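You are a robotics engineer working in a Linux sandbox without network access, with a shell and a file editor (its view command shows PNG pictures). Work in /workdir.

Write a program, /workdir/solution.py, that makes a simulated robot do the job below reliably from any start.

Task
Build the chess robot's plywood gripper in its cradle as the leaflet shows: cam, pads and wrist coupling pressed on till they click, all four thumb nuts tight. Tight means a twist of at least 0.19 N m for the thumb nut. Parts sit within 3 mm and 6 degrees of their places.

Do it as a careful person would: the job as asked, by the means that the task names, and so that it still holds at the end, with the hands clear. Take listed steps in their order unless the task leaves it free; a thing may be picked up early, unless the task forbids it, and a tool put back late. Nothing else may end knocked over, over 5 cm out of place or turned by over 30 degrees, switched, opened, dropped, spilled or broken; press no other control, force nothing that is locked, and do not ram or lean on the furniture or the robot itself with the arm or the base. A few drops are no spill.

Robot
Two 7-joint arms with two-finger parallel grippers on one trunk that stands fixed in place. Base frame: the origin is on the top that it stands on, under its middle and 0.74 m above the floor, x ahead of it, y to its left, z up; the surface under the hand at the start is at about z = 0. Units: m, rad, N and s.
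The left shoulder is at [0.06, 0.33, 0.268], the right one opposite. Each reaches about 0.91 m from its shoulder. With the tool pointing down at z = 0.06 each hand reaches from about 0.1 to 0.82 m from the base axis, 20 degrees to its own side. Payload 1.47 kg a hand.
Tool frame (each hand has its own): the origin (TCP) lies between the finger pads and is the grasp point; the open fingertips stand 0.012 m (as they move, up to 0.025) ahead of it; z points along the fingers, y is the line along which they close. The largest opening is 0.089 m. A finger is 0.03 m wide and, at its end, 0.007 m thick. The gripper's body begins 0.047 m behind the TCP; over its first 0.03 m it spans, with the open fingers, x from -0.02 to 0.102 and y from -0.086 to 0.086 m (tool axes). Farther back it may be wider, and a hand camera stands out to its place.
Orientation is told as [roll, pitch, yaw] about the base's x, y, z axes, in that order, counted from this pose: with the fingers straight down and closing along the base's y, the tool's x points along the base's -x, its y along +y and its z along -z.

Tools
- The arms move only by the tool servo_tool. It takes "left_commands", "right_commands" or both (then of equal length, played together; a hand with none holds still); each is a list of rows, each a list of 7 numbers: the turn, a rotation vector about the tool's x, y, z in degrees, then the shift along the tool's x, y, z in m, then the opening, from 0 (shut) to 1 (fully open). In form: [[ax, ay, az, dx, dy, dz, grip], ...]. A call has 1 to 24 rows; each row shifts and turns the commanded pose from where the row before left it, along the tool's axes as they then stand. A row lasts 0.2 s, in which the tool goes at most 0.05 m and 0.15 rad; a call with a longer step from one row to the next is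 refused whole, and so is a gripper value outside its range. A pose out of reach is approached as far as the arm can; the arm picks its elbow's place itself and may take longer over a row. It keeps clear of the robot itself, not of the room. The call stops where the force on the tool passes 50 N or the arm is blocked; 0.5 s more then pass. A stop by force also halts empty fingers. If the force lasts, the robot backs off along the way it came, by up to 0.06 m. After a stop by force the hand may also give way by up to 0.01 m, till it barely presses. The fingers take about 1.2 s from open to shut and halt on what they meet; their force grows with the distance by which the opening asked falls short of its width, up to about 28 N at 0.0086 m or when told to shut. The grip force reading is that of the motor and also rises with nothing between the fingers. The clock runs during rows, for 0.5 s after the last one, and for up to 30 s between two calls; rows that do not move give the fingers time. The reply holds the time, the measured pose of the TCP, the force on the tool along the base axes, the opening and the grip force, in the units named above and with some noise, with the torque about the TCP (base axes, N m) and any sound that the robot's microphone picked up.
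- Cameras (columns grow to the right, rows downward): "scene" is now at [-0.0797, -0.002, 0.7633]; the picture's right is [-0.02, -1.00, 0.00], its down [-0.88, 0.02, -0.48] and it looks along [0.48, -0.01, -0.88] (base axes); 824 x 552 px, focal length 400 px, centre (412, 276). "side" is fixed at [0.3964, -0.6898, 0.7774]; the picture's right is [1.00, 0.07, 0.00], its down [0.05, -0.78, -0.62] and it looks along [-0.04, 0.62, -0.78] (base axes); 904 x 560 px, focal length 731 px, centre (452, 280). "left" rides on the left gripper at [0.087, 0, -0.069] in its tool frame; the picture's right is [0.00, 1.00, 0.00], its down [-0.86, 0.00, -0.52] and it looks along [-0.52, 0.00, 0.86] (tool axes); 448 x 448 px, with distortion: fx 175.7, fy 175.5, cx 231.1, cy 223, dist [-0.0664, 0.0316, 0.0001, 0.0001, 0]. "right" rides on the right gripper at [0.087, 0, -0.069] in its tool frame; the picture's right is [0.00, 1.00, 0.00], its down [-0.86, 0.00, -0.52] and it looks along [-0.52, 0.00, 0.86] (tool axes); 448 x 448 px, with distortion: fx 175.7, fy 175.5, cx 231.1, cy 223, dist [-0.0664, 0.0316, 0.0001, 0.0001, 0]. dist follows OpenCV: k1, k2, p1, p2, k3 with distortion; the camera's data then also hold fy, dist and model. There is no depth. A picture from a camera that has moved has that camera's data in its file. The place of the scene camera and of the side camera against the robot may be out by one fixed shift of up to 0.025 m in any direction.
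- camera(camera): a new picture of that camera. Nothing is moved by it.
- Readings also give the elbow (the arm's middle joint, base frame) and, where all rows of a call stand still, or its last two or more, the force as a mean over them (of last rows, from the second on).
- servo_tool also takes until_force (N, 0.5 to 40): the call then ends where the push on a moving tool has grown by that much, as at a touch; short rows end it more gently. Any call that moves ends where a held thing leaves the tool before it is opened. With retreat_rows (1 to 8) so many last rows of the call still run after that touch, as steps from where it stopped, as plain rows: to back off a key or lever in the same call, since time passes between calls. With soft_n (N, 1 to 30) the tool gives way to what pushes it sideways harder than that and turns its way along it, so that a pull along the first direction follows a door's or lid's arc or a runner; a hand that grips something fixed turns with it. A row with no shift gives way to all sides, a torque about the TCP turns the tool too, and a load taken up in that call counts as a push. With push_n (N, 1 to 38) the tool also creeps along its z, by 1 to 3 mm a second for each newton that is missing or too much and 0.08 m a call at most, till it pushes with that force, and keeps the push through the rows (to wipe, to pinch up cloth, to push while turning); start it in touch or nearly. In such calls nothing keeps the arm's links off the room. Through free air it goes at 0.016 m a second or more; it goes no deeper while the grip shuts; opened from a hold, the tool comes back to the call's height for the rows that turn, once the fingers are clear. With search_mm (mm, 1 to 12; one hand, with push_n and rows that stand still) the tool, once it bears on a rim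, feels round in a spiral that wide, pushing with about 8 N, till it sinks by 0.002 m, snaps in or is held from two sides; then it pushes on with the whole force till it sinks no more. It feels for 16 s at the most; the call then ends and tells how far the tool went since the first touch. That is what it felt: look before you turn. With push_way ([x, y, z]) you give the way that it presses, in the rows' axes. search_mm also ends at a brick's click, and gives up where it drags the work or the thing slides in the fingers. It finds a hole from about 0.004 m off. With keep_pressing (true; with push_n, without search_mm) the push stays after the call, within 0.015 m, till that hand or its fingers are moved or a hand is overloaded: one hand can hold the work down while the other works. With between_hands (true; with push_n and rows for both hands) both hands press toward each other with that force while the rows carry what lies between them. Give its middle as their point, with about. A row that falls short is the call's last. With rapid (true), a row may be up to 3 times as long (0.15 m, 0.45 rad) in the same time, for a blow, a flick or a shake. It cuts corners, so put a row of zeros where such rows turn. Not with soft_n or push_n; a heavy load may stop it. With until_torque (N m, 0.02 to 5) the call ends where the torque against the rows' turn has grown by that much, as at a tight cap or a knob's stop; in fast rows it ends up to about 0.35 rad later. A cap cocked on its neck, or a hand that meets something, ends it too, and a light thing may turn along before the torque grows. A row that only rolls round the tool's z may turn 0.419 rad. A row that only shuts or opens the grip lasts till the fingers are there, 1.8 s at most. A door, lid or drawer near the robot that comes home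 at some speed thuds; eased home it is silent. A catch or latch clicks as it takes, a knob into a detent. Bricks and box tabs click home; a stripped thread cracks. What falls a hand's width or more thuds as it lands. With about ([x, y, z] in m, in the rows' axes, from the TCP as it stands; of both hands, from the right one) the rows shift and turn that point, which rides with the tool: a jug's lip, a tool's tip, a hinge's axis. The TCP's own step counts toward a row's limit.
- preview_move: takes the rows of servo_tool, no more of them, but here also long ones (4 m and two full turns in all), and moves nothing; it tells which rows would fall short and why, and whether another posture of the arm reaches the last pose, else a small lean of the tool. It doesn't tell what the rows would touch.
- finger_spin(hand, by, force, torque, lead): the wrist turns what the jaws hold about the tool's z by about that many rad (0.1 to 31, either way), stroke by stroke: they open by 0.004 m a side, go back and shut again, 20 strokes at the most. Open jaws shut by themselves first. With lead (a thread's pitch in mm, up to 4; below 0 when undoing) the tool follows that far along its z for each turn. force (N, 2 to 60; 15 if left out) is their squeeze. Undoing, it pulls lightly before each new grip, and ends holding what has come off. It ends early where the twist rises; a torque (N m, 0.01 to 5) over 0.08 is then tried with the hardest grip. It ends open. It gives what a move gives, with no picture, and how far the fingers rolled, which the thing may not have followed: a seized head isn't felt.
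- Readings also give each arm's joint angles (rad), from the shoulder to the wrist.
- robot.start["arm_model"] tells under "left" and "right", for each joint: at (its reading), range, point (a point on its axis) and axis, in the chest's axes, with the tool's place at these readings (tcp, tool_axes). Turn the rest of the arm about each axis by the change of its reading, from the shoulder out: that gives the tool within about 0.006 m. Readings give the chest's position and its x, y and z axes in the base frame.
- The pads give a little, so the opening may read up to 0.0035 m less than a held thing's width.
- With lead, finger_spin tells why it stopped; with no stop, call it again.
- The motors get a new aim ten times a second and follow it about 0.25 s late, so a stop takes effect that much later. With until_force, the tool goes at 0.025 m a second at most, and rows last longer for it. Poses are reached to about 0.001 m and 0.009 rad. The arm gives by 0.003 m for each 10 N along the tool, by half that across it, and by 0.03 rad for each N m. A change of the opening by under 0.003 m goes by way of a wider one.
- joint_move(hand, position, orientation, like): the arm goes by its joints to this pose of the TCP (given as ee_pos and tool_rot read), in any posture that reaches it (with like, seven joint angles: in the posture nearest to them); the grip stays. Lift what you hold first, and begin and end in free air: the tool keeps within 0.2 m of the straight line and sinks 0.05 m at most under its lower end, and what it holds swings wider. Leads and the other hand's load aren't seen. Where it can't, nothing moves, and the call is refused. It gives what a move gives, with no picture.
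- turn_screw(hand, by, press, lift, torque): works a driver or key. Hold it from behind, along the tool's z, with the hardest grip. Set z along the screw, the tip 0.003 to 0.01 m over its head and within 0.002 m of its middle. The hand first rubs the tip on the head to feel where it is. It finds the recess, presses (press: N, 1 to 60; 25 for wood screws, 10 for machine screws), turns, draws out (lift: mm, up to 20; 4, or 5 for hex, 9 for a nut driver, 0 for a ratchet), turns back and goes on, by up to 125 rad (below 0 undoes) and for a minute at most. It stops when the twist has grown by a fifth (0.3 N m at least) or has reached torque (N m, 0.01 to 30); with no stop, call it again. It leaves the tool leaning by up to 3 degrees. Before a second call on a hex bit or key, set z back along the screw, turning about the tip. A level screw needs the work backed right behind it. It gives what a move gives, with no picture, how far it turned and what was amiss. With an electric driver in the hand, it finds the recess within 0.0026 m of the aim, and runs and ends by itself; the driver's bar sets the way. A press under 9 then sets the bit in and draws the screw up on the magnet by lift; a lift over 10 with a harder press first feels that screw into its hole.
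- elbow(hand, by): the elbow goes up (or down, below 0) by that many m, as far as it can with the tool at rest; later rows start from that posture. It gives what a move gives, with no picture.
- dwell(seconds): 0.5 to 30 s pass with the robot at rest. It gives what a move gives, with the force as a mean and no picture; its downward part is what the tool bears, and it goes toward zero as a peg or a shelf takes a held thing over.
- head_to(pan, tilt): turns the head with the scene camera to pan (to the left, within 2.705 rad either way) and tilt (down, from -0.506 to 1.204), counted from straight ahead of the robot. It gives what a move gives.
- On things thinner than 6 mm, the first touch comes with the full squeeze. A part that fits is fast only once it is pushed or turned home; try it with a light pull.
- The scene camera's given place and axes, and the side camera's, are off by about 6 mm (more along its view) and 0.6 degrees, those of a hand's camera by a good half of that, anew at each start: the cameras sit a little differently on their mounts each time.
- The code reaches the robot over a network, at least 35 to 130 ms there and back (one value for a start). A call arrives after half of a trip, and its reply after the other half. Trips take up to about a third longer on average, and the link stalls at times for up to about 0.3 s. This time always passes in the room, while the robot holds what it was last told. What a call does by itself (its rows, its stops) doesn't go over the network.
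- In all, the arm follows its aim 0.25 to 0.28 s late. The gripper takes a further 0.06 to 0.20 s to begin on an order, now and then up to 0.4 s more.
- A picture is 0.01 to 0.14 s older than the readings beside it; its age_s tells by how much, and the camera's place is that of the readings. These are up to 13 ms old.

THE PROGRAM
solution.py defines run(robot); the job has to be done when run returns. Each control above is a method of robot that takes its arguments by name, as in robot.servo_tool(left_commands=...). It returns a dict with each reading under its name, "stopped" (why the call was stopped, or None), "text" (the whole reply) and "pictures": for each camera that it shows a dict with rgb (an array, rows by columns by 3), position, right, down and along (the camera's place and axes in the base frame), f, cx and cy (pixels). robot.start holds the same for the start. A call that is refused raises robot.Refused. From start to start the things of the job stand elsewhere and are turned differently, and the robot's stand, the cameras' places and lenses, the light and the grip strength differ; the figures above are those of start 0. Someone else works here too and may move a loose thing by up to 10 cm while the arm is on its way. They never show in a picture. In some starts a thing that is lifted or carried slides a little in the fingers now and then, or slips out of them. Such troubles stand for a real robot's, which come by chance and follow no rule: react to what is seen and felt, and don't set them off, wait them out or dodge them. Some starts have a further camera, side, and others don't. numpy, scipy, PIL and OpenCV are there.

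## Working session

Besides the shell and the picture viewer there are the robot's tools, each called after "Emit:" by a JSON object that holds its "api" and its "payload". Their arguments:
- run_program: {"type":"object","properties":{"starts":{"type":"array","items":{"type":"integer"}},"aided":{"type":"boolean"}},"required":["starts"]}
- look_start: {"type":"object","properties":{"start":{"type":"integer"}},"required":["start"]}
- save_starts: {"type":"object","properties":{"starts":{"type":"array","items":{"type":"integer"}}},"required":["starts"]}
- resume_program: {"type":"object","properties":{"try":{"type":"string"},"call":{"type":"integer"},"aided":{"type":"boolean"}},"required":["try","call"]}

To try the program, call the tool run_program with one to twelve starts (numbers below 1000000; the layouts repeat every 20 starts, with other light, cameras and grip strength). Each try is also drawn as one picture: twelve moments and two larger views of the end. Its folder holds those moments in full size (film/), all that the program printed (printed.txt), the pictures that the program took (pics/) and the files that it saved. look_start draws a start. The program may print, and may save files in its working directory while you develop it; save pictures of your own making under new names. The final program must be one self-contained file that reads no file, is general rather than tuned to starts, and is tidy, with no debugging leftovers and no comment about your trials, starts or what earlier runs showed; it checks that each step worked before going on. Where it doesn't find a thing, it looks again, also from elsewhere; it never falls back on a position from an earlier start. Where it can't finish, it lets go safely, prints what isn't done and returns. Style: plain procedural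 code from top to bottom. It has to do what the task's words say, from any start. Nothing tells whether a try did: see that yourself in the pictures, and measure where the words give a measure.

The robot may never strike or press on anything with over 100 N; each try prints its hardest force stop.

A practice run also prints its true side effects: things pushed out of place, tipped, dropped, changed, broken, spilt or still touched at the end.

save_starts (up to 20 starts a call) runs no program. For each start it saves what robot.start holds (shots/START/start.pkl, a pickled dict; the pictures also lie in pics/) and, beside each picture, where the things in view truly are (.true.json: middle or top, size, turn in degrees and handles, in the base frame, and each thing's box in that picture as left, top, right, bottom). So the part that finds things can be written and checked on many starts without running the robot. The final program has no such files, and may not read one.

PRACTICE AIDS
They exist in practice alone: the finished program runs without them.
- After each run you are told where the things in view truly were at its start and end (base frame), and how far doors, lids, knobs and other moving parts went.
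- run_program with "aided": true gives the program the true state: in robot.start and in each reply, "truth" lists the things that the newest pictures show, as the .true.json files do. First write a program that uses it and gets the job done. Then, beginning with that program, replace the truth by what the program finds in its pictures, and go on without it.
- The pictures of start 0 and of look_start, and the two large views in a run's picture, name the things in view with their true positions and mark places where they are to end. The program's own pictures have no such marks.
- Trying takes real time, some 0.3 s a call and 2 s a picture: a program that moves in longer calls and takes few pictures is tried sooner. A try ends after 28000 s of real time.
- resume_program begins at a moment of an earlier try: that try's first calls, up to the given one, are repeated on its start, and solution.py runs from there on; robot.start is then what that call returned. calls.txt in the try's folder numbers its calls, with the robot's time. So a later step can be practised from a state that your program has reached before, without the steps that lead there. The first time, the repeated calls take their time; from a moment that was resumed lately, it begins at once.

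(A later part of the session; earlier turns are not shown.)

```bash
cd /workdir; ls dev; wc -l dev/p[0-9]*.py; cat dev/mk.sh
```

```text
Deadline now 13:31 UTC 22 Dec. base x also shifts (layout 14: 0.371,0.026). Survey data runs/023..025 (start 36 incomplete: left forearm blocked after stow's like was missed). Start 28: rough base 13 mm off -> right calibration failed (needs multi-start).
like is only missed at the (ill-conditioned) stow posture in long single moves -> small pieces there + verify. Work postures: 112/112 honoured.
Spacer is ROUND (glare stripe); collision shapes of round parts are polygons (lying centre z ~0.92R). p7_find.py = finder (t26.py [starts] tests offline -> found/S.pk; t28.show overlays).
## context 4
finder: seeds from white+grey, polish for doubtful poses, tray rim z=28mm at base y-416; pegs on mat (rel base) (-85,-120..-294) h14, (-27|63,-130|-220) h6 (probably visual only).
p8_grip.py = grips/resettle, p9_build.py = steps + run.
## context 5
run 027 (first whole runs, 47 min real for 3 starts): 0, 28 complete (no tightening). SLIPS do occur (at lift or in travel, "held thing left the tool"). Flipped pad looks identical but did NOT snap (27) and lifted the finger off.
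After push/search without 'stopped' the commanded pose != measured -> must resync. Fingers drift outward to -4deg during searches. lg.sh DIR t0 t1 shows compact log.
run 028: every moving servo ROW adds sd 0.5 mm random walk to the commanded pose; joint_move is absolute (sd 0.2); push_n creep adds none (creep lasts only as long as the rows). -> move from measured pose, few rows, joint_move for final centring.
all26.sh
base0.py
cal0.py
calib.pkl
devlib.py
e1.py
e10.py
e11.py
e2.py
e3.py
e4.py
e5.py
e6.py
e7.py
e8.py
e9.py
found
geo.py
lg.sh
m003.npy
m004L.npy
mk.sh
old1
p0_head.py
p1_shape.py
p2_fit.py
p3_kit.py
p4_arm.py
p5_room.py
p6_travel.py
p7_find.py
p8_grip.py
p9_build.py
sub.py
t1.py
t10.py
t11.py
t12.py
t13.py
t14.py
t15.py
t16.py
t17.py
t18.py
t19.py
t2.py
t20.py
t21.py
t22.py
t23.py
t24.py
t25.py
t26.py
t27.py
t28.py
t29.py
t3.py
t30.py
t31.py
t32.py
t33.py
t34.py
t35.py
t36.py
t4.py
t40.py
t41.py
t42.py
t43.py
t44.py
t45.py
t46.py
t47.py
t5.py
t6.py
t7.py
t8.py
t9.py
x_phys.py
x_util.py
   99 dev/p0_head.py
  111 dev/p1_shape.py
  135 dev/p2_fit.py
   86 dev/p3_kit.py
  144 dev/p4_arm.py
  148 dev/p5_room.py
  217 dev/p6_travel.py
  297 dev/p7_find.py
  279 dev/p8_grip.py
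  320 dev/p9_build.py
 1836 total
#!/bin/bash
cd /workdir/dev; cat "$@" > /workdir/solution.py
```

```bash
cd /workdir/dev; cat p0_head.py p1_shape.py p2_fit.py
```

```text
"""Builds the plywood gripper in its cradle, in the leaflet's order.

The hand cameras are calibrated on the base plate.  Every part is found by fitting its edges in
several pictures, stood upright if need be, measured again in the fingers, set on under force
control and looked at afterwards.  Lengths are in metres unless they are multiplied by MM.
"""
import functools
import itertools
import time

import cv2
import numpy as np
from scipy import ndimage
from scipy.spatial.transform import Rotation

MM = 0.001
UP = np.array([0.0, 0.0, 1.0])
HANDS = ("right", "left")
SIDE = {"right": -1, "left": 1}


class Trouble(Exception):
    """A step did not work out."""


# ---------------------------------------------------------------- poses (4 x 4 matrices)

def frame(position=(0, 0, 0), axes=None):
    pose = np.eye(4)
    pose[:3, 3] = position
    if axes is not None:
        pose[:3, :3] = axes
    return pose


def turn(vector):
    return cv2.Rodrigues(np.asarray(vector, float))[0]


def spin(angle):
    return turn(UP * angle)


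def turn_of(axes):
    return Rotation.from_matrix(axes).as_rotvec()


def inverse(pose):
    return frame(-pose[:3, :3].T @ pose[:3, 3], pose[:3, :3].T)


def apply(pose, points):
    return np.asarray(points) @ pose[:3, :3].T + pose[:3, 3]


def shifted(pose, shift):
    return frame(pose[:3, 3] + shift, pose[:3, :3])


def raised(pose, height):
    return shifted(pose, UP * height)


def dot(first, second):
    return np.einsum("...i,...i->...", first, second)


def unit(vectors):
    return vectors / np.sqrt(np.maximum(dot(vectors, vectors), 1e-24))[..., None]


def wrap(angle):
    return (angle + np.pi) % (2 * np.pi) - np.pi


def heading(vector):
    return np.arctan2(vector[1], vector[0])


def tilt_of(pose):
    return np.arccos(np.clip(pose[2, 2], -1, 1))


def aligning(source, target):
    """The shortest turn that takes one unit vector to another."""
    axis = np.cross(source, target)
    if np.linalg.norm(axis) < 1e-9:
        axis = np.cross(source, [0.6, 0.8, 0.0])
    return turn(unit(axis) * np.arccos(np.clip(source @ target, -1, 1)))


def gap(first, second):
    return np.linalg.norm(first[:3, 3] - second[:3, 3])


def gap_xy(first, second):
    return np.linalg.norm(first[:2, 3] - second[:2, 3])


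# ---------------------------------------------------------------- shapes: unions of convex prisms

def prism(outline, low, high, smooth=False):
    """A convex upright prism from sizes in mm; a smooth one has no upright edges."""
    outline = np.array(outline, float) * MM
    along = np.roll(outline, -1, 0) - outline
    if np.sum(outline[:, 0] * along[:, 1] - outline[:, 1] * along[:, 0]) < 0:
        return prism(outline[::-1] / MM, low, high, smooth)
    sides = unit(np.c_[along[:, 1], -along[:, 0], np.zeros(len(along))])
    corners = np.vstack([np.c_[outline, np.full(len(outline), z * MM)] for z in (low, high)])
    return {"outline": outline, "low": low * MM, "high": high * MM, "smooth": smooth, "corners": corners,
            "normals": np.vstack([sides, UP, -UP]),
            "offsets": np.r_[dot(sides[:, :2], outline), high * MM, -low * MM],
            "middle": corners.mean(0), "radius": np.linalg.norm(corners - corners.mean(0), axis=1).max()}


def box(x0, x1, y0, y1, low, high):
    return prism([(x0, y0), (x1, y0), (x1, y1), (x0, y1)], low, high)


def polygon(radius, count):
    angles = np.arange(count) * 2 * np.pi / count
    return radius * np.c_[np.cos(angles), np.sin(angles)]


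def oval(radius_x, radius_y, low, high, at=(0, 0)):
    return prism(polygon(1, 16 if radius_x < 4 else 32) * [radius_x, radius_y] + at, low, high, True)


def disc(radius, low, high, at=(0, 0)):
    return oval(radius, radius, low, high, at)


def bar(start, end, width, low, high):
    along = unit(np.subtract(end, start))
    side = np.array([-along[1], along[0]]) * width / 2
    return prism([start - side, end - side, end + side, start + side], low, high)


def depth_outside(solids, points):
    """Roughly how far each point lies outside the solids; below zero inside."""
    columns = np.reshape(points, (-1, 3)).T
    depths = np.min([(s["normals"] @ columns - s["offsets"][:, None]).max(0) for s in solids], axis=0)
    return depths.reshape(np.shape(points)[:-1])


def solid_edges(solid, step):
    """Rows of point, direction, normals of the two faces that meet there, outline-only flag."""
    rows = []
    outline, normals = solid["outline"], solid["normals"][:-2]
    for i, (start, end) in enumerate(zip(outline, np.roll(outline, -1, 0))):
        count = max(1, round(np.linalg.norm(end - start) / step))
        along = np.r_[unit(end - start), 0]
        for share in (np.arange(count) + 0.5) / count:
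            for z, face in ((solid["low"], -UP), (solid["high"], UP)):
                rows.append(np.r_[start + share * (end - start), z, along, face, normals[i], 0])
        count = max(1, round((solid["high"] - solid["low"]) / step))
        for share in (np.arange(count) + 0.5) / count:
            z = solid["low"] + share * (solid["high"] - solid["low"])
            rows.append(np.r_[start, z, UP, normals[i - 1], normals[i], solid["smooth"]])
    return np.array(rows)


def make_shape(solids, marks=(), step=2 * MM):
    """Edges and surface points of a union of solids.  Marks (holes, labels) show by their rims."""
    wires = [solid_edges(solid, step) for solid in solids]
    edges = np.vstack(wires)
    point, first, second = edges[:, 0:3], edges[:, 6:9], edges[:, 9:12]
    free_first = depth_outside(solids, point + 0.2 * MM * (first - second)) > 0
    free_second = depth_outside(solids, point + 0.2 * MM * (second - first)) > 0
    free_corner = depth_outside(solids, point + 0.2 * MM * (first + second)) > 0
    edges = edges[(free_first & free_second) | (free_second & ~free_corner) | (edges[:, 12] > 0) & free_corner]
    for mark in marks:
        rim = solid_edges(mark, step)
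        rim = rim[np.abs(rim[:, 8]) > 0.5]
        rim[:, 9:12] = rim[:, 6:9]
        edges = np.vstack([edges, rim[np.abs(depth_outside(solids, rim[:, 0:3])) < 0.1 * MM]])
    corners = np.vstack([solid["corners"] for solid in solids])
    middle = (corners.min(0) + corners.max(0)) / 2
    return {"solids": solids, "marks": marks, "wires": [wire[:, 0:3] for wire in wires],
            "corners": corners, "middle": middle, "radius": np.linalg.norm(corners - middle, axis=1).max(), "point": edges[:, 0:3], "along": edges[:, 3:6],
            "first": edges[:, 6:9], "second": edges[:, 9:12], "outline_only": edges[:, 12] > 0}


def gap_between(shape, pose, other, other_pose):
    """Roughly the distance between two shapes; below zero where they overlap."""
    relative = inverse(pose) @ other_pose
    least = depth_outside(shape["solids"], apply(relative, other["middle"])) - other["radius"]
    if least > 0.03:
        return least
    return min(depth_outside(shape["solids"], apply(relative, other["point"])).min(),
               depth_outside(other["solids"], apply(inverse(relative), shape["point"])).min())


def hidden(solids, points, eye):
    """Which of the points the solids hide from the eye."""
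    result = np.zeros(len(points), bool)
    rays = eye - points
    offsets = np.array([solid["middle"] for solid in solids])[:, None] - points
    misses = offsets - np.clip(dot(offsets, rays) / dot(rays, rays), 0, 1)[..., None] * rays
    close = dot(misses, misses) < np.array([[solid["radius"] ** 2] for solid in solids])
    for number in np.flatnonzero(close.any(1)):
        solid, near = solids[number], close[number]
        room = solid["offsets"][:, None] - 0.3 * MM - solid["normals"] @ points[near].T
        rate = solid["normals"] @ rays[near].T + 1e-12
        enter = np.where(rate < 0, room / rate, 0).max(0)
        leave = np.where(rate > 0, room / rate, 1).min(0)
        result[near] |= np.maximum(enter, 0) < np.minimum(leave, 1)
    return result


# ---------------------------------------------------------------- cameras and edge fitting

MOUNT = {hand: np.zeros(6) for hand in HANDS}  # each camera's shift and turn on its mount


def make_view(hand, picture, tool, opening):
    axes = np.stack([picture["right"], picture["down"], picture["along"]], 1)
    left, _, right = np.linalg.svd(axes)
    return {"hand": hand, "told": frame(picture["position"], left @ right), "tool": tool, "opening": opening,
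            "focal": np.array([picture["f"], picture["fy"]]), "centre": np.array([picture["cx"], picture["cy"]]),
            "dist": picture["dist"], "rgb": cv2.GaussianBlur(picture["rgb"].astype(np.float32), (0, 0), 0.6)}


def camera_pose(view):
    mount = MOUNT[view["hand"]]
    return view["told"] @ frame(mount[:3], turn(mount[3:]))


def project(view, points):
    local = apply(inverse(camera_pose(view)), points)
    flat = local[..., :2] / np.maximum(local[..., 2:], 1e-3)
    square = np.minimum(dot(flat, flat), 9)[..., None]
    return flat * (1 + view["dist"][0] * square + view["dist"][1] * square ** 2) * view["focal"] + view["centre"]


def sample(image, pixels):
    """The image's values at an array of fractional pixels; zero outside it."""
    flat = pixels.reshape(-1, 2).astype(np.float32)
    count = len(flat)
    rows = np.resize(flat, (count // 1024 + 1, 1024, 2))
    values = cv2.remap(image, rows, None, cv2.INTER_LINEAR).reshape((-1,) + image.shape[2:])[:count]
    return values.reshape(pixels.shape[:-1] + image.shape[2:])


def in_sight(view, points, blockers=()):
    """Which points lie in the picture, hidden neither by the gripper nor by the (solids, pose) blockers."""
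    pixels = project(view, points)
    seen = np.all((pixels > 5) & (pixels < np.array(view["rgb"].shape[1::-1]) - 6), 1)
    eye = camera_pose(view)[:3, 3]
    for solids, pose in [(finger_outlines(round(view["opening"] / MM)), view["tool"]), *blockers]:
        back = inverse(pose)
        seen[seen] = ~hidden(solids, apply(back, points[seen]), apply(back, eye))
    return seen


def facing_edges(shape, pose, view):
    sight = unit(apply(inverse(pose), camera_pose(view)[:3, 3]) - shape["point"])
    first, second = dot(sight, shape["first"]), dot(sight, shape["second"])
    return np.flatnonzero(np.where(shape["outline_only"], first * second < 0, np.maximum(first, second) > 0.08))


def visible_edges(shape, pose, view, blockers=()):
    index = facing_edges(shape, pose, view)
    return index[in_sight(view, apply(pose, shape["point"][index]), [(shape["solids"], pose), *blockers])]


def edge_pixels(shape, pose, view, index):
    """Edge points in the base frame, their pixels, their normals in the picture, and their weights."""
    points = apply(pose, shape["point"][index])
    pixels = project(view, points)
    along = project(view, points + MM * shape["along"][index] @ pose[:3, :3].T) - pixels
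    weight = np.minimum(np.linalg.norm(along, axis=1), 1)
    return points, pixels, unit(along)[:, ::-1] * [1, -1], weight


def find_edges(view, pixels, normals, reach):
    """Offset along each normal to the likeliest edge within reach pixels, and its clearness (0 to 1)."""
    steps = np.arange(-np.ceil(reach) - 1, np.ceil(reach) + 1.1, 0.5)
    line = pixels[:, None] + steps[:, None] * normals[:, None]
    side = normals[:, None, ::-1] * [0.8, -0.8]
    profile = (sample(view["rgb"], line + side) + sample(view["rgb"], line - side)) / 2
    change = profile[:, 2:] - profile[:, :-2]
    slope = np.sqrt(dot(change, change))
    contrast = slope[:, 1:-1] / (2.0 + profile[:, 2:-2] @ np.full(3, 0.035 / 3))
    before, peak, after = slope[:, :-2], slope[:, 1:-1], slope[:, 2:]
    offsets = steps[2:-2] + 0.25 * np.clip((after - before) / np.maximum(2 * peak - before - after, 1e-6), -1, 1)
    clearness = np.where((peak >= before) & (peak > after), contrast ** 2 / (1 + contrast ** 2), 0)
    best = np.argmax(clearness * np.exp(-(offsets / reach) ** 2), 1)
    rows = np.arange(len(pixels))
    return offsets[rows, best], clearness[rows, best]


def edge_equations(shape, pose, view, index, reach):
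    """Linear equations (rates, offsets, weights) in the shape's shift and turn and then in the mount's."""
    points, pixels, normals, weight = edge_pixels(shape, pose, view, index)
    offsets, clearness = find_edges(view, pixels, normals, reach)
    moved = project(view, points + 1e-5 * np.eye(3)[:, None])
    rate = dot(moved - pixels, normals).T / 1e-5
    camera = camera_pose(view)
    rates = np.c_[rate, np.cross(points - pose[:3, 3], rate), -rate @ camera[:3, :3],
                  -np.cross(points - camera[:3, 3], rate) @ camera[:3, :3]]
    return rates, offsets, weight * clearness ** 2


def robust_step(rates, offsets, weights, reach, spread, so_far):
    """Least squares that ignores stray edges and keeps the whole change within about the spread."""
    step = np.zeros(rates.shape[1])
    for scale in (reach, reach / 2, reach / 3):
        weighted = rates.T * (weights / (1 + ((offsets - rates @ step) / scale) ** 2) ** 2) / reach
        step = np.linalg.solve(weighted @ rates + np.diag(1 / spread ** 2), weighted @ offsets - so_far / spread ** 2)
    return step


def agreement(shape, pose, views, blockers=(), least=12):
    """The share of the shape's visible edges that the pictures show where they should be."""
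    found, total = 0.0, 0.0
    for view in views:
        index = visible_edges(shape, pose, view, blockers)
        if len(index):
            _, pixels, normals, weight = edge_pixels(shape, pose, view, index)
            offsets, clearness = find_edges(view, pixels, normals, 1.5)
            found += np.sum(weight * clearness * np.exp(-(offsets / 0.9) ** 2))
            total += weight.sum()
    return found / max(total, least)


def fit(shape, pose, views, spread, reaches=(4, 3, 2, 1.5, 1.5), blockers=(), calibrate=False):
    """Moves a pose till the shape's edges lie on those of the pictures; spread bounds shift and turn."""
    spread = np.r_[spread, [5 * MM] * 3, [0.01] * 3] if calibrate else np.array(spread, float)
    change = np.zeros(len(spread))
    for number, reach in enumerate(reaches):
        if number % 2 == 0:
            visible = [(view, visible_edges(shape, pose, view, blockers)) for view in views]
        equations = [edge_equations(shape, pose, view, index, reach) for view, index in visible if len(index)]
        if not equations:
            break
        rates, offsets, weights = (np.concatenate(column) for column in zip(*equations))
        step = robust_step(rates[:, :len(spread)], offsets, weights, reach, spread, change)
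        change += step
        pose = frame(pose[:3, 3] + step[:3], turn(step[3:6]) @ pose[:3, :3])
        if calibrate:
            MOUNT[views[0]["hand"]] += step[6:]
    return pose
```

```bash
cd /workdir/dev; cat p3_kit.py p4_arm.py
```

```text
# ---------------------------------------------------------------- the kit, in mm

MAT_TOP = 14 * MM
STUDS = [(45, 45), (45, -45), (-45, 45), (-45, -45)]
PIVOTS = [(-20, 24), (-20, -24)]
SHAFT = (20, 0)
FINGER_TIP = (-98, 0)


def plate_shape():
    solids = [box(-58, 58, -58, 58, 0, 9), box(-56, -47, -36, 36, 9, 35), box(-56, -47, -11, 11, 35, 44),
              box(4, 9.3, -16, 16, 9, 15), box(50.7, 56, -16, 16, 9, 15),
              box(9.3, 50.7, 10.7, 16, 9, 15), box(9.3, 50.7, -16, -10.7, 9, 15)]
    return make_shape(solids + [disc(3, 9, 78, at) for at in STUDS] + [disc(3, 9, 56, at) for at in PIVOTS], step=4 * MM)


def cradle_shape():
    solids = [box(-125, -109, -55, 55, 0, 35)]
    for side in (1, -1):
        solids += [box(58.9 * side, 70.7 * side, -35, 35, 0, 7), box(-35, 35, 58.9 * side, 70.7 * side, 0, 7)]
    return make_shape(solids, step=4 * MM)


def finger_shape(side):
    spine = [(48, 0), (-44, 0), (-72, 13 * side), FINGER_TIP]
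    solids = [disc(17, 0, 12), disc(3, 12, 22.5, FINGER_TIP)] + [disc(7, 0, 12, at) for at in spine]
    solids += [bar(start, end, 14.1, 0, 12) for start, end in zip(spine, spine[1:])]
    return make_shape(solids, [disc(6.1, 0, 12)], step=3 * MM)


def ring_shape(radius, height, bore):
    return make_shape([disc(radius, 0, height)], [disc(bore, 0, height)])


SHAPES = {
    "plate": plate_shape(),
    "servo": make_shape([box(-20, 20, -10, 10, 0, 25), disc(7, 25, 26, (-10, 0)), disc(2.9, 26, 34, (-10, 0))],
                        [box(-1.4, 17.2, -8, 8, 24.8, 25)]),
    "cam": make_shape([oval(22, 14, 0, 12)], [disc(3, 0, 12)]),
    "bush": make_shape([disc(10, 0, 26), disc(5.7, 26, 38.5)], [disc(3.3, 0, 38.5)]),
    "left finger": finger_shape(1),
    "right finger": finger_shape(-1),
    "collar": ring_shape(10, 9, 3.5),
    "pad": ring_shape(9, 14, 3.1),
    "spacer": ring_shape(6.9, 49, 3.4),
    "cover": make_shape([box(-58, 58, -58, 58, 0, 6), disc(7, 6, 22.5)], [disc(3.6, 0, 6, at) for at in STUDS], 3 * MM),
    "nut": make_shape([disc(7, 0, 4), disc(12.8, 4, 13)], [disc(3.1, 0, 13)]),
    "coupling": ring_shape(18, 18, 7),
}
CRADLE = cradle_shape()
BASE = make_shape(SHAPES["plate"]["solids"] + CRADLE["solids"], step=4 * MM)


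def tip_reach(opening):
    """How far the fingertips stand ahead of the tool's point."""
    return np.interp(opening, [0, 0.02, 0.04, 0.06, 0.075, 0.089], [24.6, 25, 24.2, 21.5, 17.8, 12.4]) * MM


@functools.cache
def hand_shape(opening_mm):
    """Fingers, body, camera and wrist, the last three with room to spare."""
    half, tip = opening_mm / 2, tip_reach(opening_mm * MM) / MM
    solids = [box(-26, 36, -55, 55, -75, -43), box(-41, 41, -57, 57, -150, -75), box(30, 109, -29, 29, -117, -50),
              prism(polygon(56, 8), -300, -150)]
    for side in (1, -1):
        for width, thick, low, high in ((15, 7, 0, 17), (16, 13, 17, 42), (16, 21, 42, 50), (16, 29, 50, 58),
                                        (16, 38, 58, 66), (14, min(52, 90 - half), 66, 105)):
            solids.append(box(-width, width, half * side, (half + thick) * side, tip - high, tip - low))
    return make_shape(solids, step=8 * MM)


def hand_at(opening):
    return hand_shape(round(float(opening) / MM))


@functools.cache
def finger_outlines(opening_mm):
    """The gripper as its camera sees it, a little enlarged."""
    half, tip = opening_mm / 2, tip_reach(opening_mm * MM) / MM
    solids = [box(-40, 40, -70, 70, -200, -42)]
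    for side in (1, -1):
        for thick, low, high in ((8.5, -1, 15), (15, 15, 38), (26, 38, 50), (45, 50, 105)):
            solids.append(box(-17, 17, (half - 0.7) * side, (half + thick) * side, tip - high, tip - low))
    return solids


# ---------------------------------------------------------------- the arms

FINGERS_DOWN = np.diag([-1.0, 1.0, -1.0])
WIDEST = 0.089
CAMERA = np.array([0.087, 0, -0.069])  # in the tool frame
ARM = {"robot": None, "reading": None, "grip": {}, "at work": set(HANDS), "held": None, "clicked": False}


def reading(hand, name):
    return np.array(ARM["reading"][f"{hand}_{name}"])


def hands_in_turn():
    return sorted(HANDS, key=lambda hand: hand not in ARM["at work"])


def tool_pose(hand):
    axes = Rotation.from_euler("xyz", reading(hand, "tool_rot")).as_matrix() @ FINGERS_DOWN
    return frame(reading(hand, "ee_pos"), axes)


def tool_axes(yaw, lean=0.0):
    """Fingers down, turned by yaw; a lean above zero raises the camera."""
    return spin(yaw) @ FINGERS_DOWN @ turn([0, lean, 0])


def forward(hand, joints):
    """The tool's pose, and a point and the direction of each joint's axis."""
    start = ARM["robot"].start
    model = start["arm_model"][hand]
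    pose, points, axes = frame(start["chest position"]), [], []
    for point, axis, angle in zip(np.array(model["point"]), unit(np.array(model["axis"])), joints - model["at"]):
        points.append(apply(pose, point))
        axes.append(pose[:3, :3] @ axis)
        step = turn(axis * angle)
        pose = pose @ frame(point - step @ point, step)
    return pose @ frame(model["tcp"], np.transpose(model["tool_axes"])), np.array(points), np.array(axes)


def shoulder(hand):
    start = ARM["robot"].start
    return np.add(start["chest position"], start["arm_model"][hand]["point"][0])


def solve_joints(hand, target, swivel, seed=None):
    """Joint angles for a tool pose with the third joint at swivel, or None."""
    side = -SIDE[hand]
    azimuth = heading(target[:3, 3] - shoulder(hand))
    roll = wrap(side * (azimuth - heading(target[:3, 1]) + np.pi / 2) - np.pi)
    joints = np.array([side * azimuth - swivel, 0.0, swivel, 1.9, 0.0, 1.2, roll] if seed is None else seed)
    joints[2] = swivel
    free = [0, 1, 3, 4, 5, 6]
    for _ in range(25):
        pose, points, axes = forward(hand, joints)
        error = np.r_[target[:3, 3] - pose[:3, 3], 0.3 * cv2.Rodrigues(target[:3, :3] @ pose[:3, :3].T)[0][:, 0]]
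        if np.linalg.norm(error) < 3e-4:
            if seed is None:
                joints[6] = wrap(joints[6])
            low, high = np.transpose(ARM["robot"].start["arm_model"][hand]["range"])
            return joints if np.all((joints > low + 0.15) & (joints < high - 0.15)) and abs(joints[5]) > 0.25 else None
        rates = np.vstack([np.cross(axes, pose[:3, 3] - points).T, 0.3 * axes.T])[:, free]
        step = np.linalg.solve(rates.T @ rates + 1e-4 * np.eye(6), rates.T @ error)
        joints[free] += step * min(1, 0.4 / np.abs(step).max())
    return None


def note(reply):
    ARM["reading"] = reply
    heard = reply["text"].partition("heard:")[2].partition("\n")[0]
    ARM["clicked"] |= "snap" in heard or "click" in heard
    if ARM["held"] and "left the tool" in (reply.get("stopped") or ""):
        ARM["held"]["lost"] = True
    return reply


def rows_between(start, end, grip, step):
    vector = turn_of(start[:3, :3].T @ end[:3, :3])
    shift = end[:3, 3] - start[:3, 3]
    count = max(1, int(np.ceil(max(np.linalg.norm(shift) / step, np.linalg.norm(vector) / 0.14))))
    return [[*np.degrees(vector / count), *((start[:3, :3] @ turn(vector * i / count)).T @ shift / count), grip]
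            for i in range(count)]


def still(hand, count):
    return [[0, 0, 0, 0, 0, 0, ARM["grip"][hand]]] * count


def send(hand, rows, **options):
    rows = [[float(value) for value in row] for row in rows]
    return note(ARM["robot"].servo_tool(**{f"{hand}_commands": rows}, **options))


def move(hand, target, step=0.049, rest=0, **options):
    """A straight line in as few rows as may be, since each adds to the error; False where it was stopped."""
    rows = rows_between(tool_pose(hand), target, ARM["grip"][hand], step) + still(hand, rest)
    return not any(send(hand, rows[first:first + 24], **options)["stopped"] for first in range(0, len(rows), 24))


def move_up(hand, height, **options):
    return move(hand, raised(tool_pose(hand), height), **options)


def move_joints(hand, tool, like):
    angles = Rotation.from_matrix(tool[:3, :3] @ FINGERS_DOWN).as_euler("xyz")
    reply = note(ARM["robot"].joint_move(hand=hand, position=tool[:3, 3].tolist(), orientation=angles.tolist(),
                                         like=like.tolist()))
    if reply["stopped"]:
        raise Trouble(f"the {hand} arm was stopped on its way")


def move_exactly(hand, tool):
    """A short move through free air, by the joints, which is the more exact way."""
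    try:
        move_joints(hand, tool, reading(hand, "joint angles"))
    except ARM["robot"].Refused:
        move(hand, tool, rest=1)


def set_opening(hand, width):
    ARM["grip"][hand] = float(np.clip(width / WIDEST, 0, 1))
    send(hand, still(hand, 1))
    return float(reading(hand, "opening"))


def is_holding():
    held = ARM["held"]
    return bool(held) and not held["lost"] and reading(held["hand"], "opening") > held["width"] - 5 * MM


def check_hold():
    if ARM["held"] and not is_holding():
        raise Trouble(f"the {ARM['held']['thing']['kind']} has slipped out")


def held_pose():
    return tool_pose(ARM["held"]["hand"]) @ ARM["held"]["in tool"]


def take_view(hand):
    time.sleep(0.3)
    picture = ARM["robot"].camera(camera=hand)["pictures"][hand]
    return make_view(hand, picture, tool_pose(hand), float(reading(hand, "opening")))
```

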